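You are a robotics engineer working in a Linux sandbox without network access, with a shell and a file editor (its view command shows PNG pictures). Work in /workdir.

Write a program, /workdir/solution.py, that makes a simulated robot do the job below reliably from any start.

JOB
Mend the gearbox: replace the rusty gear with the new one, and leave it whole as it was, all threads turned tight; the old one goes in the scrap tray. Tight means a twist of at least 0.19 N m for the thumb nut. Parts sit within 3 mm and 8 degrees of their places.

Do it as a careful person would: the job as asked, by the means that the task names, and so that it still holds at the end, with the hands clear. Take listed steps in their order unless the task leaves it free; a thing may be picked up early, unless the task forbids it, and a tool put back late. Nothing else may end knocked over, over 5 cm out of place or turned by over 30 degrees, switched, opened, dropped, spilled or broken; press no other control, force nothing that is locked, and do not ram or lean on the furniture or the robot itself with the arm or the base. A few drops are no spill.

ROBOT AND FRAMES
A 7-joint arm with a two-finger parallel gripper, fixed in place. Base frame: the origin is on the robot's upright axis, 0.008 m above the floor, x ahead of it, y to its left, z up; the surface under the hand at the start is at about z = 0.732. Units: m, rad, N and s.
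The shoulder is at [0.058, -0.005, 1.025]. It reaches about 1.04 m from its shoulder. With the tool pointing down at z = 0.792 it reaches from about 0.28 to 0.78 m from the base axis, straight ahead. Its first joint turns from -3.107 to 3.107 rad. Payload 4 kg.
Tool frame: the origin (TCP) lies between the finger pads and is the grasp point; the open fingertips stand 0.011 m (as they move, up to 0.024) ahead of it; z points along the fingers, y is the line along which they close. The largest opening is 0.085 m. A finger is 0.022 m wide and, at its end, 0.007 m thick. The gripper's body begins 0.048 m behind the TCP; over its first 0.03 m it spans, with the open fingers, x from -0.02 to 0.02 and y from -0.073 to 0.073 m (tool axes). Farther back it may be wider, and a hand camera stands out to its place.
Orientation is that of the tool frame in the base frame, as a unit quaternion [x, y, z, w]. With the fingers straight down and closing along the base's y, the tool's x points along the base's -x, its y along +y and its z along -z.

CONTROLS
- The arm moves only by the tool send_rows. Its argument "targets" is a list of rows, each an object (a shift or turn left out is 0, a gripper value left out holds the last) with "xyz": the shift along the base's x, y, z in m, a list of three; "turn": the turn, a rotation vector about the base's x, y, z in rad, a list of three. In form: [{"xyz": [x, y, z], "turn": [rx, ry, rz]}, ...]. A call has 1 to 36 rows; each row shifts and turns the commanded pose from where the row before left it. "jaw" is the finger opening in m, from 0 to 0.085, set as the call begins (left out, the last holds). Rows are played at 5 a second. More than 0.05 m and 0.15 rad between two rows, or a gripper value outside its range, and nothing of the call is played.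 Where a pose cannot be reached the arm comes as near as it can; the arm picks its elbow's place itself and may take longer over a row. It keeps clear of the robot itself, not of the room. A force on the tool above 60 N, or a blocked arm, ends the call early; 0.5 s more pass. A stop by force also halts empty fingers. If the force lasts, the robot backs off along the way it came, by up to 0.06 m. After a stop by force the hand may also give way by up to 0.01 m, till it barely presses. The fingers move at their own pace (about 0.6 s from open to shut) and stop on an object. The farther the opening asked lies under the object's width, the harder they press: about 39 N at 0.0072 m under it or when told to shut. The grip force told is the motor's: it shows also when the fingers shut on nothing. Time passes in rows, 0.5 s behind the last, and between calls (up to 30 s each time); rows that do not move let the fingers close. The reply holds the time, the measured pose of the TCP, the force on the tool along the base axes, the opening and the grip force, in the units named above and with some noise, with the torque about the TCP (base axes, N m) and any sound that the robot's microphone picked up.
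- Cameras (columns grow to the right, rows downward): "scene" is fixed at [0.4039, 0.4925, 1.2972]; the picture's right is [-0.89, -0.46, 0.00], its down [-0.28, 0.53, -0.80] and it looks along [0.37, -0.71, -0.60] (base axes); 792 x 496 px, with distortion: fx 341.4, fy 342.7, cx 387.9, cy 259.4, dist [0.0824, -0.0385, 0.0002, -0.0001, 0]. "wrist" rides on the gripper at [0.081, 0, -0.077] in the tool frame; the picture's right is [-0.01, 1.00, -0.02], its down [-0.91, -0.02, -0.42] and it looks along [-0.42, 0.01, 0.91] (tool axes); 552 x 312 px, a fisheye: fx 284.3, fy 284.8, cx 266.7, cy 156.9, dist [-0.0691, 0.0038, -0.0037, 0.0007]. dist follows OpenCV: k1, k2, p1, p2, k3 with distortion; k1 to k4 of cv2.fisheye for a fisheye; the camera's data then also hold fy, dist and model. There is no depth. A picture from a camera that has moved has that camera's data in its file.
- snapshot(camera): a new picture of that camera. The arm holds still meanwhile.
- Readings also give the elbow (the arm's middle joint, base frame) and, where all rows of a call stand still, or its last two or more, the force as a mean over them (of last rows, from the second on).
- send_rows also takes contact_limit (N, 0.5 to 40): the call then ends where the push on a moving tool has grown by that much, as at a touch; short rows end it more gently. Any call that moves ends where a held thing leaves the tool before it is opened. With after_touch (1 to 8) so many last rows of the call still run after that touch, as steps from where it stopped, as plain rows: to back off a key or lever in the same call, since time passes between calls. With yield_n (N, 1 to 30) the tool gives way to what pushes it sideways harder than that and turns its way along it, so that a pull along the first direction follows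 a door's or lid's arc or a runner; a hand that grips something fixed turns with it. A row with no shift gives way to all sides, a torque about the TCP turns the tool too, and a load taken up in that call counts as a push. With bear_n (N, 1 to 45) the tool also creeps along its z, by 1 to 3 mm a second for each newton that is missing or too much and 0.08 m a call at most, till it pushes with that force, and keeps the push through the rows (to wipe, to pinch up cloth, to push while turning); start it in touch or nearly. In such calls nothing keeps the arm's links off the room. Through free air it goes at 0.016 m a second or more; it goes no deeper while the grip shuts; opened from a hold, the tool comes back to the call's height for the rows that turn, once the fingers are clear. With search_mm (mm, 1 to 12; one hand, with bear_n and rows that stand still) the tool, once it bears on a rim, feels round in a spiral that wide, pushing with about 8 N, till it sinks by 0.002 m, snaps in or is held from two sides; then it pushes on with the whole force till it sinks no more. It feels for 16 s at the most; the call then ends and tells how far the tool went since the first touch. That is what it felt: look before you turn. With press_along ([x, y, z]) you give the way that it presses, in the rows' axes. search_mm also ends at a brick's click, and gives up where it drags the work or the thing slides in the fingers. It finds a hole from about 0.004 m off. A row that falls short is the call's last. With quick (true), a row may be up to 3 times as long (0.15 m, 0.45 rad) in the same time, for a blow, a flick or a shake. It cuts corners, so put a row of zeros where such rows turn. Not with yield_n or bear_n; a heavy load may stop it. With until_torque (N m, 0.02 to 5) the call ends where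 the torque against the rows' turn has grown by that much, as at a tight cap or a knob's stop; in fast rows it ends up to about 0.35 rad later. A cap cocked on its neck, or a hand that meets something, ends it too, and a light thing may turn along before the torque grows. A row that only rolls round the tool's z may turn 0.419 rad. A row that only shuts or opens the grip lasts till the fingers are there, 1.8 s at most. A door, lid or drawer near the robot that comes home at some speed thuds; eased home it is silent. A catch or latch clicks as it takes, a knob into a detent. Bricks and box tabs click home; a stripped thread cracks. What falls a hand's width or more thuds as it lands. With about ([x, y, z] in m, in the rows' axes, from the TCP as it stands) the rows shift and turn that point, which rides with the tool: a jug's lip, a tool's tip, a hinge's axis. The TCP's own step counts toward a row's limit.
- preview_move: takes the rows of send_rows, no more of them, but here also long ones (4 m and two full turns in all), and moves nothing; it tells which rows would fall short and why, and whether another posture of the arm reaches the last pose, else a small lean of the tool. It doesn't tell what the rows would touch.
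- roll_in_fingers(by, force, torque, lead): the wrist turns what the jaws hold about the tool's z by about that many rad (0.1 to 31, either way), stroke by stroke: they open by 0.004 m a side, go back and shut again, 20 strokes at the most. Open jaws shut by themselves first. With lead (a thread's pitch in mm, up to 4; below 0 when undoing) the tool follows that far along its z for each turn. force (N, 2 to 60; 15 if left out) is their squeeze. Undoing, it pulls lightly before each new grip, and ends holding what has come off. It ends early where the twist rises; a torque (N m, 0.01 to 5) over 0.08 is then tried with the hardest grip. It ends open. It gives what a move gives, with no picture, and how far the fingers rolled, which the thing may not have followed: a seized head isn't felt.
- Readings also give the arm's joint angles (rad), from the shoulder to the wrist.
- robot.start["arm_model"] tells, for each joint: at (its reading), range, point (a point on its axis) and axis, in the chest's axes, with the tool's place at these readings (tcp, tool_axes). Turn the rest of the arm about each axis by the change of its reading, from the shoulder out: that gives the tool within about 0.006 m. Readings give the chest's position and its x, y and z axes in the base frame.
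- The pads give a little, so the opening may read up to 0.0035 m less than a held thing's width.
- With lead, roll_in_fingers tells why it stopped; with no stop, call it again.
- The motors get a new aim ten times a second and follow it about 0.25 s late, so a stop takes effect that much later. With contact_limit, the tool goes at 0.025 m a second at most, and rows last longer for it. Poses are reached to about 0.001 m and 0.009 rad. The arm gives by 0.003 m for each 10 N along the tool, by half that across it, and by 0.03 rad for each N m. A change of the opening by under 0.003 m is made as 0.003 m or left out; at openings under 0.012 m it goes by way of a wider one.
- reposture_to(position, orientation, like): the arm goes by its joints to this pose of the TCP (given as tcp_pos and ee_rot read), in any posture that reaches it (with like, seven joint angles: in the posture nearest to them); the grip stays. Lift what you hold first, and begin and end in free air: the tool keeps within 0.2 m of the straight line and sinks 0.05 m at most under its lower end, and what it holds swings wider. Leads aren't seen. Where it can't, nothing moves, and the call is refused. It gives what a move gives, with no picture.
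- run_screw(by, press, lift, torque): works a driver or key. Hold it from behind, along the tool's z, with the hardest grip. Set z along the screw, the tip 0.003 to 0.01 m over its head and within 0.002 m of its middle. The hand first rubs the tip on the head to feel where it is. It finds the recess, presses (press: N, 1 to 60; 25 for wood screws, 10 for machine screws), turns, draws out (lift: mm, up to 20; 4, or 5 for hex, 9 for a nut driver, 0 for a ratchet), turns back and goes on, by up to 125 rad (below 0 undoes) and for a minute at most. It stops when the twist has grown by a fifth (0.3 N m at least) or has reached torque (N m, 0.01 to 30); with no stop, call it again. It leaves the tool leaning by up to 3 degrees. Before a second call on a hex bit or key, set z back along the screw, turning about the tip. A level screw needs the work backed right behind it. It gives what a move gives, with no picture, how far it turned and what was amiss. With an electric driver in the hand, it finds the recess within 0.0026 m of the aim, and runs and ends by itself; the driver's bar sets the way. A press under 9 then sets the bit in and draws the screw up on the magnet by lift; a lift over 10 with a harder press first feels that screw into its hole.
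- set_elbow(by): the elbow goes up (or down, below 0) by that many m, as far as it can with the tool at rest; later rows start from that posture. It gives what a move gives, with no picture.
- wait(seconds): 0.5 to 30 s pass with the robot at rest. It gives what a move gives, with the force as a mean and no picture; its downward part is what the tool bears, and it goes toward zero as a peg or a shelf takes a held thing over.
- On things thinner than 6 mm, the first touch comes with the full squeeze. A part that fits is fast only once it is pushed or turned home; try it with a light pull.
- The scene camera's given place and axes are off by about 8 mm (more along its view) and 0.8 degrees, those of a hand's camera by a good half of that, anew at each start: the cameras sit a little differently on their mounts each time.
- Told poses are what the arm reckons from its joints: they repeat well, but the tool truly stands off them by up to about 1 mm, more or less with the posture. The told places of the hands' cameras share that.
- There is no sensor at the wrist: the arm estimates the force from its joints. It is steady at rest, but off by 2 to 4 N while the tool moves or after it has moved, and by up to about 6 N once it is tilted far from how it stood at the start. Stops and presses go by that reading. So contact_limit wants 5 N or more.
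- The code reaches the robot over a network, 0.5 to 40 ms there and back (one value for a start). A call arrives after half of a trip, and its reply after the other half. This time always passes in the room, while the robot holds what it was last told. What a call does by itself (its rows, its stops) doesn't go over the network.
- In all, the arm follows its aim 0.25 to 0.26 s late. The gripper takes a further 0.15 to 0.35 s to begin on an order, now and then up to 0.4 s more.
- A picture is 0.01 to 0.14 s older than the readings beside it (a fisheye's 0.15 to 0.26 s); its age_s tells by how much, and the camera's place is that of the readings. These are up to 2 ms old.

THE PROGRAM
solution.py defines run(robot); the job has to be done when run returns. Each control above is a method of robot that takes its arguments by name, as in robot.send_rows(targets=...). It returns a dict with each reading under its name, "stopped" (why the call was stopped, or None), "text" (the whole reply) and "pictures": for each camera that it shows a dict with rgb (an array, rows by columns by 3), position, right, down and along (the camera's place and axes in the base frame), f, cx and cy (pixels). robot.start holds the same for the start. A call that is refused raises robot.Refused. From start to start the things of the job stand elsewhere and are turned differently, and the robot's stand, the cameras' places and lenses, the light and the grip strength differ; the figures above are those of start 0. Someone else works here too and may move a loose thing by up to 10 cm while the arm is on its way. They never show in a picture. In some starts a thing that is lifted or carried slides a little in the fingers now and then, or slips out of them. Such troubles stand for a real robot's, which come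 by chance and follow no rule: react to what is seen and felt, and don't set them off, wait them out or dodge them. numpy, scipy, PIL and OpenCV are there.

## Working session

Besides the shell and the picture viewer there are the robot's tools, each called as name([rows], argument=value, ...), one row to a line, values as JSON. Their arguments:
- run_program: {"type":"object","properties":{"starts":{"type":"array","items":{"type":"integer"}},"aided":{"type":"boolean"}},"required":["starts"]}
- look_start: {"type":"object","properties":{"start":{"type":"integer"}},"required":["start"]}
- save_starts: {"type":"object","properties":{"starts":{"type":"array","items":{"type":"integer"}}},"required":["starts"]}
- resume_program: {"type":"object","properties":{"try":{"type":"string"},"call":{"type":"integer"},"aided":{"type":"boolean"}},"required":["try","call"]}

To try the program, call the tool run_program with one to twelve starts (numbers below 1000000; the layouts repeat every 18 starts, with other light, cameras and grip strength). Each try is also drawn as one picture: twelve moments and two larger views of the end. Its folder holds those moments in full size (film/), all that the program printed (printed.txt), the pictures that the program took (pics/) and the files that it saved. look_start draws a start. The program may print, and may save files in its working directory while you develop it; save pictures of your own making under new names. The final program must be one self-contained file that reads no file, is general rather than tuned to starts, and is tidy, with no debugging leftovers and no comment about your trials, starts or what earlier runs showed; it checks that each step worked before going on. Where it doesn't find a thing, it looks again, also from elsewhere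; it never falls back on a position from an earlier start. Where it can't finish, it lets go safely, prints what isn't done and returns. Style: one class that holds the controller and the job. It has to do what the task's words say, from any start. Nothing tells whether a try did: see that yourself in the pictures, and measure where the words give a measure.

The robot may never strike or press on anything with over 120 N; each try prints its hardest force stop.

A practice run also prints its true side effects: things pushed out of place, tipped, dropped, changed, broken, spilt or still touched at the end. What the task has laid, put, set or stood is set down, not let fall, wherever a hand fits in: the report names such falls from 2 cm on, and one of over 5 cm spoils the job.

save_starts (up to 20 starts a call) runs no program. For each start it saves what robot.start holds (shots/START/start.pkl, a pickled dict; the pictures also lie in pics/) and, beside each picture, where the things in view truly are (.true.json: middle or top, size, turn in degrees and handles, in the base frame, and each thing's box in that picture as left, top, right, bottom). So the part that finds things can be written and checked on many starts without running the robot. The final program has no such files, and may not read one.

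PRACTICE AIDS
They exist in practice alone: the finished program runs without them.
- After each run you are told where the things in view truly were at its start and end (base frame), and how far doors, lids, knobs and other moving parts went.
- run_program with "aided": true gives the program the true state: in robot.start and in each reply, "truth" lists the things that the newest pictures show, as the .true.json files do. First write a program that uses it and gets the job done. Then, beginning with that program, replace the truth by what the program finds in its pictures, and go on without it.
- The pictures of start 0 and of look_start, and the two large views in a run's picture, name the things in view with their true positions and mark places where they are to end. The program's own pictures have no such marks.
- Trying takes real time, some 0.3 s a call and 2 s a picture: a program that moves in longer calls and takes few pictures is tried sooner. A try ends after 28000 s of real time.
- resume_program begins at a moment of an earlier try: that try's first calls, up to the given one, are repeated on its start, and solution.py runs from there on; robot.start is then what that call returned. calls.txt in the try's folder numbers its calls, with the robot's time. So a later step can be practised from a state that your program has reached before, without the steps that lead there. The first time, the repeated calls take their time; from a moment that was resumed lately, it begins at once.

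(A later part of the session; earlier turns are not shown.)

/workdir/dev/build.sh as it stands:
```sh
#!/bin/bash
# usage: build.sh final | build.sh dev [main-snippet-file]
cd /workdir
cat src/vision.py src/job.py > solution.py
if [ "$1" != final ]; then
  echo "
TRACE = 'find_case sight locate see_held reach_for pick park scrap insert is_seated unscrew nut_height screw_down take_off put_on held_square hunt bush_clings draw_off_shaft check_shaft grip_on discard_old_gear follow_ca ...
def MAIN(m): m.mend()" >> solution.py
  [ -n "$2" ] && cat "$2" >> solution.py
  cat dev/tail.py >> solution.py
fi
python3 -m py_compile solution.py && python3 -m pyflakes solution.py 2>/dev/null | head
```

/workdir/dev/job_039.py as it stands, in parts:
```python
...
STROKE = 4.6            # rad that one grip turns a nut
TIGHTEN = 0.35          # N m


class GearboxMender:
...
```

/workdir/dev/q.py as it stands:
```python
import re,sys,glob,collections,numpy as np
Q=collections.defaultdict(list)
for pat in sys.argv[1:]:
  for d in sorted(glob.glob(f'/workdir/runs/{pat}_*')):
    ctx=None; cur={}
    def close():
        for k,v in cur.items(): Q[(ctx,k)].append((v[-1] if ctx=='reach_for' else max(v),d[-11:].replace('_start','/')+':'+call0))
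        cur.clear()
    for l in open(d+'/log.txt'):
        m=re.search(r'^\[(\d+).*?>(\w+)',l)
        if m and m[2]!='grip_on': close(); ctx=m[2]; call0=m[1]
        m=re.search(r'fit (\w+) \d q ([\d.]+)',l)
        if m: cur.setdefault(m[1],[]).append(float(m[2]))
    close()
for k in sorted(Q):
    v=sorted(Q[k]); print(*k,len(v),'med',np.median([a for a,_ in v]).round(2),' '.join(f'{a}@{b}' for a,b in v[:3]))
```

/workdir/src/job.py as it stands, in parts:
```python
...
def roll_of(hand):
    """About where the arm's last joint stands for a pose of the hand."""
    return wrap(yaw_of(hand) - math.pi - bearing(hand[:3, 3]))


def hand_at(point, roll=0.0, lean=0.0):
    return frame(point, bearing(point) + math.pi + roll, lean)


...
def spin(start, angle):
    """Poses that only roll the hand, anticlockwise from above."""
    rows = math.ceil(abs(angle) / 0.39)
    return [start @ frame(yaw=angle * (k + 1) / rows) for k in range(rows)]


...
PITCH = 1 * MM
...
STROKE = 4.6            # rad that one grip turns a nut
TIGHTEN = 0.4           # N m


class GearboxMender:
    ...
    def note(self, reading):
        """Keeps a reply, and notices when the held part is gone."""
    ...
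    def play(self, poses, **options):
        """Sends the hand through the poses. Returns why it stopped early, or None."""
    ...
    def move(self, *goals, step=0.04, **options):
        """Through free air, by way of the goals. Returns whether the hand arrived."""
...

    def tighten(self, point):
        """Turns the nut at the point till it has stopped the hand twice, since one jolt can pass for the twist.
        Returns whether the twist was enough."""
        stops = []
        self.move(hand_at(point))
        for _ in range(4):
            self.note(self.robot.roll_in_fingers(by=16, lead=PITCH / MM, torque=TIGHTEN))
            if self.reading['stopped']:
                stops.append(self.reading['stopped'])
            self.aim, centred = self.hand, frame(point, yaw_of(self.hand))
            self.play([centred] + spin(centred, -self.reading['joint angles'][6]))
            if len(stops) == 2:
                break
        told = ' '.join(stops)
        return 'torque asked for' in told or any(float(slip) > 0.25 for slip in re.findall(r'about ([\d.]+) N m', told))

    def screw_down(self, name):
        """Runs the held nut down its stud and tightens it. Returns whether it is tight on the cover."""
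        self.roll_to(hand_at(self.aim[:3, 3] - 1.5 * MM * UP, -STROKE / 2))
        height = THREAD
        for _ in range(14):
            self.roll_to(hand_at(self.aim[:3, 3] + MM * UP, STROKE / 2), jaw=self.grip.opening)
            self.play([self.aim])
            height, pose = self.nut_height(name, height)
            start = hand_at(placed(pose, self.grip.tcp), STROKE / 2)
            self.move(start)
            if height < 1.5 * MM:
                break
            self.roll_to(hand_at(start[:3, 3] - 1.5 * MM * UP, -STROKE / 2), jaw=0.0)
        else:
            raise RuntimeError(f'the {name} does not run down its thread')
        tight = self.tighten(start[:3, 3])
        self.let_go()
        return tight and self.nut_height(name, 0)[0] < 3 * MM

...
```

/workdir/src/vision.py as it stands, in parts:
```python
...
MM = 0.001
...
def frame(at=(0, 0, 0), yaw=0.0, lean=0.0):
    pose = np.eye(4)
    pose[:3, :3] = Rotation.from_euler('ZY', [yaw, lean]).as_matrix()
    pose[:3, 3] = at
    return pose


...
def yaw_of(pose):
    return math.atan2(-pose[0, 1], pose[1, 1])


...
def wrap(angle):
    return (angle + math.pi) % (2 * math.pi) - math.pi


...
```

```bash
cd /workdir; for s in 91 96 97; do grep -A1 "'by': 16" runs/046_start$s/log.txt | cut -c1-420; done; cd dev; python3 q.py 043 046
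```

```text
[273 734]    roll 0 {'by': 16, 'lead': 1.0, 'torque': 0.4} p [670.6, 121.1, 813.3] aimerr [-0.5, 0.1, -2.6] f [3.0, 1.5, 1.3] tz 0.01 w 0.038 j3,7 -0.173 -0.581 fingers rolled: 3.473 strokes: 5 stopped: the twist at the wrist rose to the torque asked for
[274 735]    send 3 {} p [671.1, 121.1, 815.9] aimerr [-0.0, 0.1, -0.0] f [2.3, 3.1, 2.1] tz -0.16 w 0.038 j3,7 -0.625 -0.241 
[275 794]    roll 0 {'by': 16, 'lead': 1.0, 'torque': 0.4} p [670.5, 122.3, 814.3] aimerr [-0.6, 1.3, -1.6] f [3.2, 0.7, 0.8] tz 0.15 w 0.0383 j3,7 0.37 -2.316 fingers rolled: 4.311 strokes: 9
[276 797]    send 7 {} p [670.8, 121.3, 816.8] aimerr [-0.3, 0.3, 0.9] f [2.1, 1.7, 0.9] tz 0.02 w 0.0383 j3,7 -0.766 -0.607 
[277 821]    roll 0 {'by': 16, 'lead': 1.0, 'torque': 0.4} p [669.4, 121.7, 816.2] aimerr [-1.7, 0.7, 0.3] f [1.8, 2.1, 1.6] tz -0.04 w 0.0391 j3,7 -0.36 -1.937 fingers rolled: 1.361 strokes: 4 stopped: the twist at the wrist rose to the torque asked for
[278 823]    send 6 {} p [671.3, 121.2, 815.4] aimerr [0.2, 0.2, -0.5] f [1.7, 1.8, -0.4] tz -0.02 w 0.0391 j3,7 -1.161 -0.34 
--
[326 986]    roll 0 {'by': 16, 'lead': 1.0, 'torque': 0.4} p [650.2, -5.3, 815.9] aimerr [-1.0, 0.3, -1.0] f [3.1, 1.1, 0.9] tz 0.03 w 0.0383 j3,7 0.504 -2.356 fingers rolled: 12.043 strokes: 6 stopped: the twist at the wrist rose to the torque asked for
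[327 988]    send 8 {} p [651.5, -5.9, 817.4] aimerr [0.4, -0.3, 0.5] f [3.3, 1.4, 1.4] tz -0.12 w 0.0383 j3,7 -1.14 -0.923 
[328 1000]    roll 0 {'by': 16, 'lead': 1.0, 'torque': 0.4} p [651.4, -6.1, 817.3] aimerr [0.3, -0.5, 0.4] f [3.3, 1.9, 1.0] tz 0.03 w 0.0383 j3,7 -1.058 -1.173 fingers rolled: 0.175 strokes: 2 stopped: the twist at the wrist rose to the torque asked for
[329 1002]    send 5 {} p [651.3, -5.5, 816.8] aimerr [0.2, 0.1, -0.1] f [1.9, 1.9, 1.0] tz -0.05 w 0.0383 j3,7 -1.253 -0.073 
[246 671]    roll 0 {'by': 16, 'lead': 1.0, 'torque': 0.4} p [611.8, 73.8, 816.8] aimerr [-0.8, -0.3, -1.4] f [-1.2, 0.6, -0.8] tz 0.18 w 0.0387 j3,7 -0.101 -0.836 fingers rolled: 3.543 strokes: 4 stopped: the twist at the wrist rose to the torque asked for
[247 672]    send 4 {} p [612.7, 75.4, 818.8] aimerr [0.1, 1.3, 0.6] f [-1.9, -0.3, -1.7] tz -0.09 w 0.0387 j3,7 -0.688 -0.38 
[248 738]    roll 0 {'by': 16, 'lead': 1.0, 'torque': 0.4} p [612.1, 73.3, 816.0] aimerr [-0.5, -0.8, -2.2] f [0.0, 1.0, -1.9] tz -0.05 w 0.0387 j3,7 0.213 -1.121 fingers rolled: 10.769 strokes: 8
[249 740]    send 4 {} p [612.4, 73.5, 818.2] aimerr [-0.2, -0.6, -0.0] f [-1.0, -0.3, -1.3] tz 0.15 w 0.0387 j3,7 -0.634 -0.572 
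[250 751]    roll 0 {'by': 16, 'lead': 1.0, 'torque': 0.4} p [611.8, 74.1, 816.8] aimerr [-0.8, 0.0, -1.4] f [-0.5, 1.2, -2.0] tz 0.24 w 0.038 j3,7 -0.574 -0.703 fingers rolled: 0.035 strokes: 2 stopped: the twist at the wrist rose to the torque asked for
[251 752]    send 3 {} p [612.1, 73.5, 818.0] aimerr [-0.5, -0.6, -0.2] f [-1.4, -0.6, -1.7] tz 0.13 w 0.038 j3,7 -1.1 -0.271 
--
[309 915]    roll 0 {'by': 16, 'lead': 1.0, 'torque': 0.4} p [719.2, 3.8, 818.5] aimerr [0.3, -0.8, -1.0] f [-1.2, 0.9, -1.0] tz -0.06 w 0.0385 j3,7 -0.218 -0.611 fingers rolled: 3.194 strokes: 4 stopped: the twist at the wrist rose to the torque asked for
[310 916]    send 3 {} p [719.0, 4.3, 819.8] aimerr [0.1, -0.3, 0.4] f [-0.8, 1.1, -1.1] tz -0.08 w 0.0385 j3,7 -0.677 -0.19 
[311 928]    roll 0 {'by': 16, 'lead': 1.0, 'torque': 0.4} p [719.1, 4.0, 819.6] aimerr [0.2, -0.6, 0.2] f [-0.7, 1.1, -0.6] tz -0.09 w 0.0385 j3,7 -0.632 -0.305 fingers rolled: 0.017 strokes: 2 stopped: the twist at the wrist rose to the torque asked for
[312 929]    send 2 {} p [718.9, 3.9, 819.6] aimerr [-0.0, -0.7, 0.2] f [-0.3, 0.5, -1.1] tz 0.23 w 0.0385 j3,7 -0.853 -0.077 
[269 752]    roll 0 {'by': 16, 'lead': 1.0, 'torque': 0.4} p [559.6, -8.5, 817.2] aimerr [-1.0, -0.2, -2.4] f [-0.5, 2.6, 0.4] tz -0.11 w 0.0379 j3,7 -0.161 -0.267 fingers rolled: 8.203 strokes: 6 stopped: the twist at the wrist rose to the torque asked for
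[270 753]    send 2 {} p [561.4, -8.6, 819.4] aimerr [0.8, -0.2, -0.2] f [-1.2, 2.7, -0.9] tz -0.04 w 0.0379 j3,7 -0.358 -0.14 
[271 776]    roll 0 {'by': 16, 'lead': 1.0, 'torque': 0.4} p [558.9, -7.4, 818.9] aimerr [-1.7, 1.0, -0.7] f [-1.6, 2.0, -0.4] tz -0.03 w 0.0391 j3,7 0.049 -1.223 fingers rolled: 1.169 strokes: 4 stopped: the twist at the wrist rose to the torque asked for
[272 778]    send 5 {} p [560.4, -8.9, 819.5] aimerr [-0.2, -0.5, -0.1] f [0.0, 2.3, -0.3] tz 0.0 w 0.0391 j3,7 -0.874 -0.663 
--
[335 989]    roll 0 {'by': 16, 'lead': 1.0, 'torque': 0.4} p [661.6, -85.6, 819.7] aimerr [-0.1, -0.7, -0.2] f [-2.2, 1.1, 0.4] tz 0.06 w 0.0384 j3,7 0.241 -1.414 fingers rolled: 7.487 strokes: 8
[336 991]    send 5 {} p [661.3, -85.4, 820.2] aimerr [-0.4, -0.5, 0.4] f [-0.7, 1.1, 1.3] tz 0.05 w 0.0384 j3,7 -0.853 -0.604 
[337 1026]    roll 0 {'by': 16, 'lead': 1.0, 'torque': 0.4} p [661.4, -85.7, 819.2] aimerr [-0.3, -0.8, -0.6] f [-0.4, 1.4, 0.6] tz -0.08 w 0.0384 j3,7 -0.524 -0.396 fingers rolled: 2.985 strokes: 5 stopped: the twist at the wrist rose to the torque asked for
[338 1027]    send 3 {} p [662.5, -85.2, 820.3] aimerr [0.8, -0.3, 0.5] f [-1.3, 2.7, -0.1] tz -0.01 w 0.0384 j3,7 -0.6 -0.037 
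[339 1064]    roll 0 {'by': 16, 'lead': 1.0, 'torque': 0.4} p [662.2, -86.0, 817.4] aimerr [0.5, -1.1, -2.4] f [-1.7, 1.3, 0.2] tz -0.14 w 0.0391 j3,7 -0.347 -0.304 fingers rolled: 3.508 strokes: 5 stopped: the twist at the wrist rose to the torque asked for
[340 1066]    send 2 {} p [662.4, -85.2, 820.0] aimerr [0.7, -0.3, 0.2] f [-1.1, 1.3, 0.8] tz -0.08 w 0.0391 j3,7 -0.581 -0.127 
follow_case OPEN 32 med 0.93 0.83@046/92:244 0.85@043/85:112 0.87@046/98:163
follow_case SHUT 6 med 0.92 0.87@046/92:89 0.91@043/88:332 0.92@046/92:102
held_square OPEN 126 med 0.91 0.75@043/87:231 0.79@043/86:235 0.82@043/79:239
held_square SHUT 48 med 0.8 0.61@043/82:312 0.63@043/88:346 0.64@043/79:314
is_seated BUSH 49 med 0.93 0.53@043/87:135 0.6@046/94:147 0.67@043/78:144
is_seated COVER 24 med 0.93 0.87@043/85:260 0.87@046/91:219 0.88@046/99:200
is_seated GEAR 24 med 0.86 0.77@043/82:205 0.77@043/84:220 0.8@043/79:195
is_seated OPEN 121 med 0.9 0.74@043/86:151 0.74@043/86:151 0.79@043/79:135
is_seated ROD 24 med 0.93 0.86@046/91:183 0.87@043/86:225 0.88@043/82:222
is_seated SHUT 24 med 0.91 0.77@043/86:240 0.81@043/79:244 0.82@043/87:236
is_seated WASHER 24 med 0.94 0.86@043/79:151 0.86@046/96:143 0.86@046/98:148
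nut_height NUT 421 med 0.87 0.39@043/82:252 0.44@043/79:264 0.44@043/79:279
nut_height SHUT 421 med 0.8 0.44@043/82:272 0.47@043/82:262 0.48@043/82:277
reach_for COVER 51 med 0.93 0.89@043/80:90 0.89@043/85:90 0.89@046/91:92
reach_for GEAR 45 med 0.87 0.0@043/80:180 0.0@043/85:192 0.01@046/89:186
reach_for NUT 103 med 0.99 0.4@046/92:99 0.83@046/99:29 0.86@046/96:29
reach_for OPEN 47 med 0.9 0.81@043/86:117 0.83@043/81:107 0.84@043/86:104
reach_for ROD 54 med 0.92 0.7@043/85:228 0.7@043/86:210 0.71@046/91:168
reach_for RUSTY 23 med 0.79 0.69@043/87:117 0.7@046/89:119 0.71@043/83:118
reach_for SHUT 72 med 0.92 0.73@046/89:29 0.76@043/81:30 0.77@046/99:29
see_held COVER 52 med 0.94 0.89@043/83:214 0.89@043/88:252 0.9@043/82:232
see_held GEAR 70 med 0.92 0.57@043/85:181 0.66@043/88:165 0.68@046/98:158
see_held NUT 100 med 1.0 0.87@046/90:265 0.88@043/81:268 0.9@043/88:327
see_held ROD 77 med 0.94 0.65@043/86:218 0.68@046/91:176 0.71@043/84:230
see_held RUSTY 114 med 0.8 0.58@043/85:148 0.61@046/97:136 0.66@043/79:137
sight COVER 50 med 0.94 0.9@043/88:106 0.91@043/78:190 0.92@043/79:106
sight GEAR 64 med 0.99 0.92@043/84:184 0.93@046/91:151 0.93@046/96:145
sight NUT 98 med 0.99 0.88@043/82:239 0.88@043/85:59 0.89@043/85:262
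sight ROD 50 med 0.92 0.79@043/86:117 0.8@046/91:119 0.81@043/85:141
sight RUSTY 27 med 0.86 0.57@046/92:217 0.77@043/81:146 0.78@043/86:149
sight TRAY 72 med 0.98 0.79@046/96:135 0.8@046/92:194 0.81@046/95:151
unfold GEAR 2 med 0.97 0.94@043/83:151 1.0@046/95:186
unfold OPEN 1 med 0.89 0.89@043/80:135
unfold RUSTY 1 med 0.91 0.91@043/80:135
unfold SHUT 1 med 0.87 0.87@046/92:127
```

```bash
cd /workdir/dev; python3 - <<'E'
import re
p='/workdir/src/job.py'; s=open(p).read()
a=s.index('    def tighten(self, point):'); b=s.index('    def screw_down(self, name):')
s=s[:a]+'''    def tighten(self, point):
        """Turns the nut at the point till its twist stops the hand, then nips it up till the fingers slip, since a
        jolt can pass for the twist. Returns whether the twist was enough."""
        self.move(hand_at(point))
        for _ in range(3):
            self.note(self.robot.roll_in_fingers(by=16, lead=PITCH / MM, torque=TIGHTEN))
            self.aim, stop = self.hand, self.reading['stopped'] or ''
            if stop:
                break
        centred = frame(point, yaw_of(self.aim))
        self.play([centred] + spin(centred, wrap(-roll_of(centred) - 1) + 1))
        self.move(hand_at(point))
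        self.play([self.aim @ frame(yaw=-angle) for angle in np.linspace(0, NIP, 11)], jaw=0.0)
        slipped_at = re.search(r'about ([\\d.]+) N m', stop)
        return 'torque asked for' in stop or bool(slipped_at) and float(slipped_at[1]) > 0.25

'''+s[b:]
s=s.replace('TIGHTEN = 0.4           # N m\n','TIGHTEN = 0.35          # N m\nNIP = 0.7               # rad that the fingers turn on beyond that\n')
open(p,'w').write(s)
E
cd ..; awk 'length>120' src/*.py; dev/build.sh dev; grep -n 'NIP' src/job.py
```

```text
147:NIP = 0.7               # rad that the fingers turn on beyond that
785:        self.play([self.aim @ frame(yaw=-angle) for angle in np.linspace(0, NIP, 11)], jaw=0.0)
```

run_program(starts=[112,113,114,115,116,117,118,119,120,121,122,108], aided=true)

```text
start 112: the program ran to its end; ended at 829 s after 304 calls; force stops 0; side effects: none; picture: runs/047_start112/film.png
truly, at the start (base frame, m): gear case middle [0.471, 0.311, 0.772], turned -70.0 degrees; gear middle [0.52, 0.527, 0.759], turned 170.0 degrees; drive pinion middle [0.452, 0.365, 0.781], turned -70.0 degrees; drive slider middle [0.493, 0.25, 0.768], turned -70.0 degrees; gear case cover middle [0.469, 0.316, 0.793], turned -70.0 degrees; thumb nut middle [0.41, 0.332, 0.795], turned -70.0 degrees; thumb nut middle [0.532, 0.291, 0.795], turned -70.0 degrees; scrap tray top [0.636, 0.024, 0.745], turned -90.0 degrees
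truly, at the end (base frame, m): gear case middle [0.471, 0.311, 0.772], turned -70.0 degrees; drive pinion middle [0.452, 0.365, 0.781], turned -70.0 degrees; drive slider middle [0.493, 0.25, 0.768], turned -70.0 degrees; slider wiper middle [0.494, 0.248, 0.776], turned -70.0 degrees; gear case cover middle [0.47, 0.317, 0.793], turned -70.0 degrees; thumb nut middle [0.411, 0.332, 0.795], turned 119.0 degrees; thumb nut middle [0.532, 0.291, 0.795], turned 115.0 degrees; rusty gear middle [0.636, 0.024, 0.754], turned -110.0 degrees; scrap tray top [0.636, 0.024, 0.745], turned -90.0 degrees; gearbox leaflet middle [0.822, 0.396, 0.874], turned -90.0 degrees; scrap tray middle [0.636, 0.024, 0.754], turned -90.0 degrees; gear board middle [0.523, 0.583, 0.75], turned -93.0 degrees
The gearbox is mended.
sim 829.2 real 1606 calls 304

start 113: the program ran to its end; ended at 901 s after 322 calls; force stops 0; side effects: none; picture: runs/047_start113/film.png
truly, at the start (base frame, m): gear case middle [0.629, 0.261, 0.772], turned -50.0 degrees; gear middle [0.685, 0.551, 0.76], turned -46.0 degrees; drive pinion middle [0.592, 0.304, 0.781], turned -50.0 degrees; drive slider middle [0.671, 0.211, 0.769], turned -50.0 degrees; gear case cover middle [0.626, 0.265, 0.793], turned -50.0 degrees; thumb nut middle [0.565, 0.259, 0.795], turned -50.0 degrees; thumb nut middle [0.693, 0.262, 0.795], turned -50.0 degrees; scrap tray top [0.724, -0.006, 0.746], turned -91.0 degrees
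truly, at the end (base frame, m): gear case middle [0.629, 0.261, 0.772], turned -50.0 degrees; drive pinion middle [0.593, 0.304, 0.781], turned -50.0 degrees; drive slider middle [0.671, 0.211, 0.769], turned -50.0 degrees; slider wiper middle [0.672, 0.21, 0.776], turned -50.0 degrees; gear case cover middle [0.626, 0.264, 0.793], turned -50.0 degrees; thumb nut middle [0.565, 0.259, 0.795], turned 59.0 degrees; thumb nut middle [0.693, 0.262, 0.795], turned 136.0 degrees; rusty gear middle [0.724, -0.006, 0.755], turned -74.0 degrees; scrap tray top [0.724, -0.006, 0.746], turned -91.0 degrees; scrap tray middle [0.724, -0.006, 0.754], turned -91.0 degrees; gearbox leaflet middle [0.944, 0.333, 0.875], turned -91.0 degrees; gear board middle [0.672, 0.541, 0.75], turned -75.0 degrees
The gearbox is mended.
sim 901.1 real 1768 calls 322

start 114: the program ran to its end; ended at 1216 s after 433 calls; force stops 0; side effects: none; picture: runs/047_start114/film.png
truly, at the start (base frame, m): gear case middle [0.666, 0.039, 0.777], turned -85.0 degrees; gear middle [0.727, 0.242, 0.764], turned 175.0 degrees; drive pinion middle [0.66, 0.096, 0.786], turned -85.0 degrees; drive slider middle [0.672, -0.025, 0.773], turned -85.0 degrees; gear case cover middle [0.665, 0.044, 0.798], turned -85.0 degrees; thumb nut middle [0.612, 0.074, 0.8], turned -85.0 degrees; thumb nut middle [0.719, 0.004, 0.8], turned -85.0 degrees; scrap tray top [0.722, -0.194, 0.75], turned -89.0 degrees; scrap tray middle [0.722, -0.194, 0.759], turned -89.0 degrees; gear board middle [0.739, 0.322, 0.755], turned -92.0 degrees
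truly, at the end (base frame, m): gear case middle [0.666, 0.039, 0.777], turned -85.0 degrees; drive pinion middle [0.661, 0.096, 0.786], turned -83.0 degrees; drive slider middle [0.672, -0.025, 0.773], turned -85.0 degrees; slider wiper middle [0.672, -0.027, 0.781], turned -85.0 degrees; gear case cover middle [0.665, 0.044, 0.798], turned -85.0 degrees; thumb nut middle [0.612, 0.075, 0.8], turned 85.0 degrees; thumb nut middle [0.719, 0.004, 0.8], turned 111.0 degrees; rusty gear middle [0.722, -0.194, 0.759], turned -107.0 degrees; scrap tray top [0.722, -0.194, 0.75], turned -89.0 degrees; scrap tray middle [0.722, -0.194, 0.759], turned -89.0 degrees; gearbox leaflet middle [1.002, 0.066, 0.879], turned -88.0 degrees; gear board middle [0.739, 0.322, 0.755], turned -92.0 degrees
the first nut slipped out of the fingers
The gearbox is mended.
sim 1216.1 real 2168 calls 433

start 115: the program ran to its end; ended at 630 s after 208 calls; force stops 0; side effects: none; picture: runs/047_start115/film.png
truly, at the start (base frame, m): gear case middle [0.61, -0.047, 0.777], turned -88.0 degrees; gear middle [0.79, 0.196, 0.755], turned 145.0 degrees; drive pinion middle [0.609, 0.009, 0.786], turned -88.0 degrees; drive slider middle [0.612, -0.112, 0.773], turned -88.0 degrees; gear case cover middle [0.61, -0.042, 0.798], turned -88.0 degrees; thumb nut middle [0.559, -0.009, 0.8], turned -88.0 degrees; thumb nut middle [0.662, -0.086, 0.8], turned -88.0 degrees; scrap tray top [0.686, -0.253, 0.75], turned -125.0 degrees; gear board middle [0.656, 0.298, 0.755], turned -128.0 degrees; scrap tray middle [0.686, -0.253, 0.759], turned -125.0 degrees; gearbox leaflet middle [0.926, 0.015, 0.879], turned -97.0 degrees
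truly, at the end (base frame, m): gear case middle [0.611, -0.047, 0.777], turned -88.0 degrees; thrust washer middle [0.61, -0.027, 0.764], turned -88.0 degrees; gear bush middle [0.61, -0.027, 0.775], turned -88.0 degrees; gear middle [0.79, 0.196, 0.755], turned 145.0 degrees; drive pinion middle [0.609, 0.009, 0.786], turned -88.0 degrees; drive slider middle [0.613, -0.112, 0.773], turned -89.0 degrees; connecting rod middle [0.475, 0.066, 0.75], turned -72.0 degrees; slider wiper middle [0.613, -0.114, 0.781], turned -88.0 degrees; gear case cover middle [0.462, -0.192, 0.756], turned -109.0 degrees; thumb nut middle [0.49, -0.082, 0.754], turned 19.0 degrees; thumb nut middle [0.481, -0.012, 0.754], turned 131.0 degrees; rusty gear middle [0.685, -0.252, 0.759], turned -104.0 degrees; scrap tray top [0.686, -0.253, 0.75], turned -125.0 degrees; scrap tray middle [0.686, -0.253, 0.759], turned -125.0 degrees; gear board middle [0.656, 0.298, 0.755], turned -128.0 degrees; gearbox leaflet middle [0.926, 0.015, 0.879], turned -97.0 degrees
the rod slipped out of the fingers
stopped: the old gear is not to be seen. Not done: put the rusty gear in the scrap tray; check the washer and the bush; have the washer on; have the bush on; have the new gear on; have the rod on; have the cover on; have the first nut on; have the second nut on
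sim 630.3 real 1082 calls 208

start 116: the program ran to its end; ended at 983 s after 361 calls; force stops 0; side effects: none; picture: runs/047_start116/film.png
truly, at the start (base frame, m): gear case middle [0.66, 0.015, 0.771], turned -137.0 degrees; gear middle [0.794, 0.255, 0.759], turned 37.0 degrees; drive pinion middle [0.702, 0.054, 0.78], turned -137.0 degrees; drive slider middle [0.613, -0.029, 0.768], turned -137.0 degrees; slider wiper middle [0.611, -0.031, 0.775], turned -137.0 degrees; gear case cover middle [0.664, 0.019, 0.792], turned -137.0 degrees; thumb nut middle [0.655, 0.079, 0.794], turned -137.0 degrees; thumb nut middle [0.665, -0.049, 0.794], turned -137.0 degrees; scrap tray top [0.746, -0.215, 0.745], turned -111.0 degrees; scrap tray middle [0.746, -0.215, 0.753], turned -111.0 degrees; green work t-shirt middle [0.796, -0.448, 0.801], its own corners (two of the hem, then the upper outer ends) [[0.836, -0.367, 0.748], [0.816, -0.406, 0.747], [0.757, -0.37, 0.764], [0.774, -0.366, 0.747]], the middle of its top edge [0.787, -0.466, 0.842], 10% lying open
truly, at the end (base frame, m): gear case middle [0.66, 0.015, 0.771], turned -137.0 degrees; drive pinion middle [0.702, 0.054, 0.78], turned -131.0 degrees; drive slider middle [0.613, -0.029, 0.768], turned -137.0 degrees; slider wiper middle [0.612, -0.03, 0.775], turned -137.0 degrees; gear case cover middle [0.664, 0.019, 0.792], turned -137.0 degrees; thumb nut middle [0.655, 0.079, 0.794], turned 53.0 degrees; thumb nut middle [0.665, -0.049, 0.794], turned 53.0 degrees; rusty gear middle [0.742, -0.213, 0.754], turned -163.0 degrees; scrap tray top [0.746, -0.215, 0.745], turned -111.0 degrees; scrap tray middle [0.746, -0.215, 0.753], turned -111.0 degrees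; gearbox leaflet middle [0.962, 0.035, 0.874], turned -99.0 degrees; gear board middle [0.71, 0.322, 0.749], turned -83.0 degrees
The gearbox is mended.
sim 982.7 real 1983 calls 361

start 117: the program ran to its end; ended at 933 s after 326 calls; force stops 0; side effects: none; picture: runs/047_start117/film.png
truly, at the start (base frame, m): gear case middle [0.603, 0.05, 0.766], turned -36.0 degrees; gear middle [0.696, 0.294, 0.754], turned -52.0 degrees; drive pinion middle [0.557, 0.083, 0.775], turned -36.0 degrees; drive slider middle [0.655, 0.011, 0.763], turned -36.0 degrees; gear case cover middle [0.599, 0.053, 0.787], turned -36.0 degrees; thumb nut middle [0.541, 0.033, 0.789], turned -36.0 degrees; thumb nut middle [0.665, 0.066, 0.789], turned -36.0 degrees; scrap tray top [0.646, -0.202, 0.74], turned -82.0 degrees; scrap tray middle [0.646, -0.202, 0.748], turned -82.0 degrees; green work t-shirt middle [0.759, -0.435, 0.795], its own corners (two of the hem, then the upper outer ends) [[0.798, -0.353, 0.742], [0.778, -0.392, 0.742], [0.718, -0.358, 0.759], [0.736, -0.353, 0.742]], the middle of its top edge [0.75, -0.453, 0.837], 10% lying open
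truly, at the end (base frame, m): gear case middle [0.603, 0.049, 0.766], turned -36.0 degrees; drive pinion middle [0.557, 0.083, 0.775], turned -28.0 degrees; drive slider middle [0.655, 0.011, 0.763], turned -37.0 degrees; slider wiper middle [0.657, 0.01, 0.77], turned -37.0 degrees; gear case cover middle [0.6, 0.053, 0.787], turned -36.0 degrees; thumb nut middle [0.541, 0.033, 0.789], turned 144.0 degrees; thumb nut middle [0.665, 0.066, 0.789], turned 152.0 degrees; rusty gear middle [0.646, -0.202, 0.749], turned -55.0 degrees; scrap tray top [0.646, -0.202, 0.74], turned -82.0 degrees; gearbox leaflet middle [0.927, -0.008, 0.868], turned -80.0 degrees; scrap tray middle [0.646, -0.202, 0.748], turned -82.0 degrees; gear board middle [0.659, 0.333, 0.744], turned -88.0 degrees
The gearbox is mended.
sim 933.4 real 1971 calls 326

start 118: the program ran to its end; ended at 1179 s after 392 calls; force stops 0; side effects: none; picture: runs/047_start118/film.png
truly, at the start (base frame, m): gear case middle [0.554, 0.098, 0.77], turned -91.0 degrees; gear middle [0.593, 0.32, 0.757], turned 92.0 degrees; drive pinion middle [0.555, 0.155, 0.779], turned -91.0 degrees; drive slider middle [0.553, 0.033, 0.766], turned -91.0 degrees; gear case cover middle [0.554, 0.103, 0.791], turned -91.0 degrees; thumb nut middle [0.505, 0.139, 0.793], turned -91.0 degrees; thumb nut middle [0.603, 0.057, 0.793], turned -91.0 degrees; scrap tray top [0.684, -0.105, 0.743], turned -39.0 degrees; gear board middle [0.589, 0.411, 0.748], turned -84.0 degrees
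truly, at the end (base frame, m): gear case middle [0.554, 0.098, 0.77], turned -91.0 degrees; drive pinion middle [0.555, 0.155, 0.779], turned -91.0 degrees; drive slider middle [0.553, 0.034, 0.766], turned -91.0 degrees; slider wiper middle [0.553, 0.031, 0.774], turned -91.0 degrees; gear case cover middle [0.554, 0.103, 0.791], turned -91.0 degrees; thumb nut middle [0.504, 0.139, 0.793], turned 98.0 degrees; thumb nut middle [0.603, 0.057, 0.793], turned 75.0 degrees; rusty gear middle [0.685, -0.105, 0.752], turned -116.0 degrees; scrap tray top [0.684, -0.105, 0.743], turned -39.0 degrees; scrap tray middle [0.684, -0.105, 0.752], turned -39.0 degrees; gearbox leaflet middle [0.873, 0.19, 0.872], turned -83.0 degrees; gear board middle [0.589, 0.411, 0.748], turned -84.0 degrees
The gearbox is mended.
sim 1179.0 real 2514 calls 392

start 119: the program ran to its end; ended at 921 s after 332 calls; force stops 0; side effects: none; picture: runs/047_start119/film.png
truly, at the start (base frame, m): gear case middle [0.679, 0.107, 0.769], turned -104.0 degrees; gear middle [0.739, 0.332, 0.757], turned 54.0 degrees; drive pinion middle [0.693, 0.162, 0.778], turned -104.0 degrees; gear case cover middle [0.68, 0.112, 0.79], turned -104.0 degrees; thumb nut middle [0.64, 0.158, 0.792], turned -104.0 degrees; thumb nut middle [0.718, 0.056, 0.792], turned -104.0 degrees; scrap tray top [0.68, -0.14, 0.743], turned -86.0 degrees
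truly, at the end (base frame, m): gear case middle [0.679, 0.107, 0.769], turned -104.0 degrees; drive pinion middle [0.693, 0.162, 0.778], turned -104.0 degrees; drive slider middle [0.663, 0.044, 0.766], turned -104.0 degrees; slider wiper middle [0.663, 0.042, 0.773], turned -104.0 degrees; gear case cover middle [0.68, 0.113, 0.79], turned -104.0 degrees; thumb nut middle [0.64, 0.158, 0.792], turned 88.0 degrees; thumb nut middle [0.718, 0.056, 0.792], turned 82.0 degrees; rusty gear middle [0.681, -0.14, 0.752], turned -131.0 degrees; scrap tray top [0.68, -0.14, 0.743], turned -86.0 degrees; scrap tray middle [0.68, -0.14, 0.751], turned -86.0 degrees; gearbox leaflet middle [0.932, 0.109, 0.871], turned -97.0 degrees; gear board middle [0.726, 0.426, 0.747], turned -96.0 degrees
The gearbox is mended.
sim 921.2 real 1827 calls 332

start 120: the program ran to its end; ended at 918 s after 333 calls; force stops 0; side effects: none; picture: runs/047_start120/film.png
truly, at the start (base frame, m): gear case middle [0.669, 0.258, 0.763], turned -144.0 degrees; gear middle [0.703, 0.494, 0.75], turned -126.0 degrees; drive pinion middle [0.715, 0.292, 0.772], turned -144.0 degrees; drive slider middle [0.616, 0.22, 0.759], turned -144.0 degrees; slider wiper middle [0.614, 0.219, 0.766], turned -144.0 degrees; gear case cover middle [0.673, 0.261, 0.784], turned -144.0 degrees; thumb nut middle [0.672, 0.322, 0.786], turned -144.0 degrees; thumb nut middle [0.666, 0.194, 0.786], turned -144.0 degrees; scrap tray top [0.762, -0.015, 0.736], turned -41.0 degrees
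truly, at the end (base frame, m): gear case middle [0.668, 0.258, 0.763], turned -144.0 degrees; drive pinion middle [0.715, 0.292, 0.772], turned -144.0 degrees; drive slider middle [0.616, 0.221, 0.759], turned -144.0 degrees; slider wiper middle [0.615, 0.219, 0.766], turned -144.0 degrees; gear case cover middle [0.672, 0.262, 0.784], turned -144.0 degrees; thumb nut middle [0.672, 0.322, 0.786], turned 48.0 degrees; thumb nut middle [0.665, 0.194, 0.786], turned -50.0 degrees; rusty gear middle [0.763, -0.014, 0.745], turned -175.0 degrees; scrap tray top [0.762, -0.015, 0.736], turned -41.0 degrees; scrap tray middle [0.762, -0.015, 0.745], turned -41.0 degrees; gearbox leaflet middle [0.954, 0.29, 0.865], turned -78.0 degrees; gear board middle [0.655, 0.515, 0.741], turned -101.0 degrees
The gearbox is mended.
sim 917.5 real 1810 calls 333

start 121: the program ran to its end; ended at 887 s after 329 calls; force stops 0; side effects: none; picture: runs/047_start121/film.png
truly, at the start (base frame, m): gear case middle [0.575, 0.135, 0.776], turned -132.0 degrees; gear middle [0.73, 0.437, 0.763], turned 157.0 degrees; drive pinion middle [0.613, 0.177, 0.785], turned -132.0 degrees; drive slider middle [0.532, 0.086, 0.772], turned -132.0 degrees; slider wiper middle [0.531, 0.085, 0.78], turned -132.0 degrees; gear case cover middle [0.579, 0.139, 0.797], turned -132.0 degrees; thumb nut middle [0.565, 0.198, 0.799], turned -132.0 degrees; thumb nut middle [0.586, 0.072, 0.799], turned -132.0 degrees; scrap tray top [0.707, -0.13, 0.749], turned -103.0 degrees; scrap tray middle [0.707, -0.13, 0.758], turned -103.0 degrees; green work t-shirt middle [0.762, -0.359, 0.805], its own corners (two of the hem, then the upper outer ends) [[0.805, -0.279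, 0.752], [0.783, -0.317, 0.752], [0.726, -0.28, 0.768], [0.743, -0.276, 0.751]], the middle of its top edge [0.752, -0.377, 0.847], 10% lying open; small laundry basket middle [0.757, -0.365, 0.79], turned -97.0 degrees
truly, at the end (base frame, m): gear case middle [0.575, 0.135, 0.776], turned -131.0 degrees; drive pinion middle [0.613, 0.178, 0.785], turned -131.0 degrees; drive slider middle [0.532, 0.087, 0.772], turned -131.0 degrees; slider wiper middle [0.531, 0.085, 0.78], turned -131.0 degrees; gear case cover middle [0.579, 0.139, 0.797], turned -131.0 degrees; thumb nut middle [0.564, 0.198, 0.799], turned 56.0 degrees; thumb nut middle [0.586, 0.072, 0.799], turned 60.0 degrees; rusty gear middle [0.709, -0.13, 0.758], turned -165.0 degrees; scrap tray top [0.707, -0.13, 0.749], turned -103.0 degrees; scrap tray middle [0.707, -0.13, 0.758], turned -103.0 degrees; gearbox leaflet middle [0.958, 0.076, 0.878], turned -110.0 degrees; gear board middle [0.726, 0.42, 0.754], turned -103.0 degrees
The gearbox is mended.
sim 886.8 real 1660 calls 329

start 122: the program ran to its end; ended at 977 s after 343 calls; force stops 0; side effects: none; picture: runs/047_start122/film.png
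truly, at the start (base frame, m): gear case middle [0.54, 0.076, 0.771], turned -155.0 degrees; gear middle [0.696, 0.326, 0.759], turned 111.0 degrees; drive pinion middle [0.592, 0.1, 0.78], turned -155.0 degrees; drive slider middle [0.481, 0.048, 0.768], turned -155.0 degrees; slider wiper middle [0.479, 0.048, 0.775], turned -155.0 degrees; gear case cover middle [0.545, 0.078, 0.792], turned -155.0 degrees; thumb nut middle [0.556, 0.138, 0.794], turned -155.0 degrees; thumb nut middle [0.525, 0.014, 0.794], turned -155.0 degrees; scrap tray top [0.689, -0.134, 0.745], turned -93.0 degrees; gear board middle [0.618, 0.388, 0.749], turned -91.0 degrees
truly, at the end (base frame, m): gear case middle [0.54, 0.076, 0.771], turned -155.0 degrees; drive pinion middle [0.592, 0.099, 0.78], turned -154.0 degrees; drive slider middle [0.481, 0.048, 0.768], turned -155.0 degrees; slider wiper middle [0.479, 0.047, 0.775], turned -155.0 degrees; gear case cover middle [0.545, 0.078, 0.792], turned -155.0 degrees; thumb nut middle [0.555, 0.138, 0.794], turned 33.0 degrees; thumb nut middle [0.525, 0.013, 0.794], turned 30.0 degrees; rusty gear middle [0.69, -0.134, 0.754], turned 175.0 degrees; scrap tray top [0.689, -0.134, 0.745], turned -93.0 degrees; scrap tray middle [0.689, -0.134, 0.753], turned -93.0 degrees; gearbox leaflet middle [0.879, 0.127, 0.874], turned -83.0 degrees; gear board middle [0.618, 0.388, 0.749], turned -91.0 degrees
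The gearbox is mended.
sim 976.5 real 1991 calls 343

start 108: the program ran to its end; ended at 857 s after 304 calls; force stops 0; side effects: none; picture: runs/047_start108/film.png
truly, at the start (base frame, m): gear case middle [0.559, 0.04, 0.763], turned -94.0 degrees; gear middle [0.644, 0.304, 0.75], turned 126.0 degrees; drive pinion middle [0.563, 0.097, 0.772], turned -94.0 degrees; drive slider middle [0.554, -0.025, 0.76], turned -94.0 degrees; gear case cover middle [0.559, 0.045, 0.784], turned -94.0 degrees; thumb nut middle [0.512, 0.084, 0.786], turned -94.0 degrees; thumb nut middle [0.605, -0.004, 0.786], turned -94.0 degrees; scrap tray top [0.555, -0.165, 0.736], turned -88.0 degrees; gear board middle [0.56, 0.378, 0.741], turned -88.0 degrees
truly, at the end (base frame, m): gear case middle [0.559, 0.04, 0.763], turned -94.0 degrees; drive pinion middle [0.563, 0.097, 0.772], turned -94.0 degrees; drive slider middle [0.554, -0.024, 0.76], turned -95.0 degrees; slider wiper middle [0.554, -0.026, 0.767], turned -95.0 degrees; gear case cover middle [0.56, 0.045, 0.784], turned -94.0 degrees; thumb nut middle [0.512, 0.084, 0.786], turned 89.0 degrees; thumb nut middle [0.606, -0.004, 0.786], turned 95.0 degrees; rusty gear middle [0.555, -0.165, 0.745], turned -121.0 degrees; scrap tray top [0.555, -0.165, 0.736], turned -88.0 degrees; gearbox leaflet middle [0.817, 0.033, 0.865], turned -101.0 degrees; scrap tray middle [0.555, -0.165, 0.745], turned -88.0 degrees; green work t-shirt middle [0.672, -0.378, 0.792], its own corners (two of the hem, then the upper outer ends) [[0.709, -0.295, 0.739], [0.69, -0.335, 0.739], [0.63, -0.302, 0.755], [0.647, -0.297, 0.739]], the middle of its top edge [0.664, -0.397, 0.834], 10% lying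 open; small laundry basket middle [0.668, -0.385, 0.777], turned -92.0 degrees; gear board middle [0.56, 0.378, 0.741], turned -88.0 degrees
The gearbox is mended.
sim 856.8 real 1717 calls 304
```

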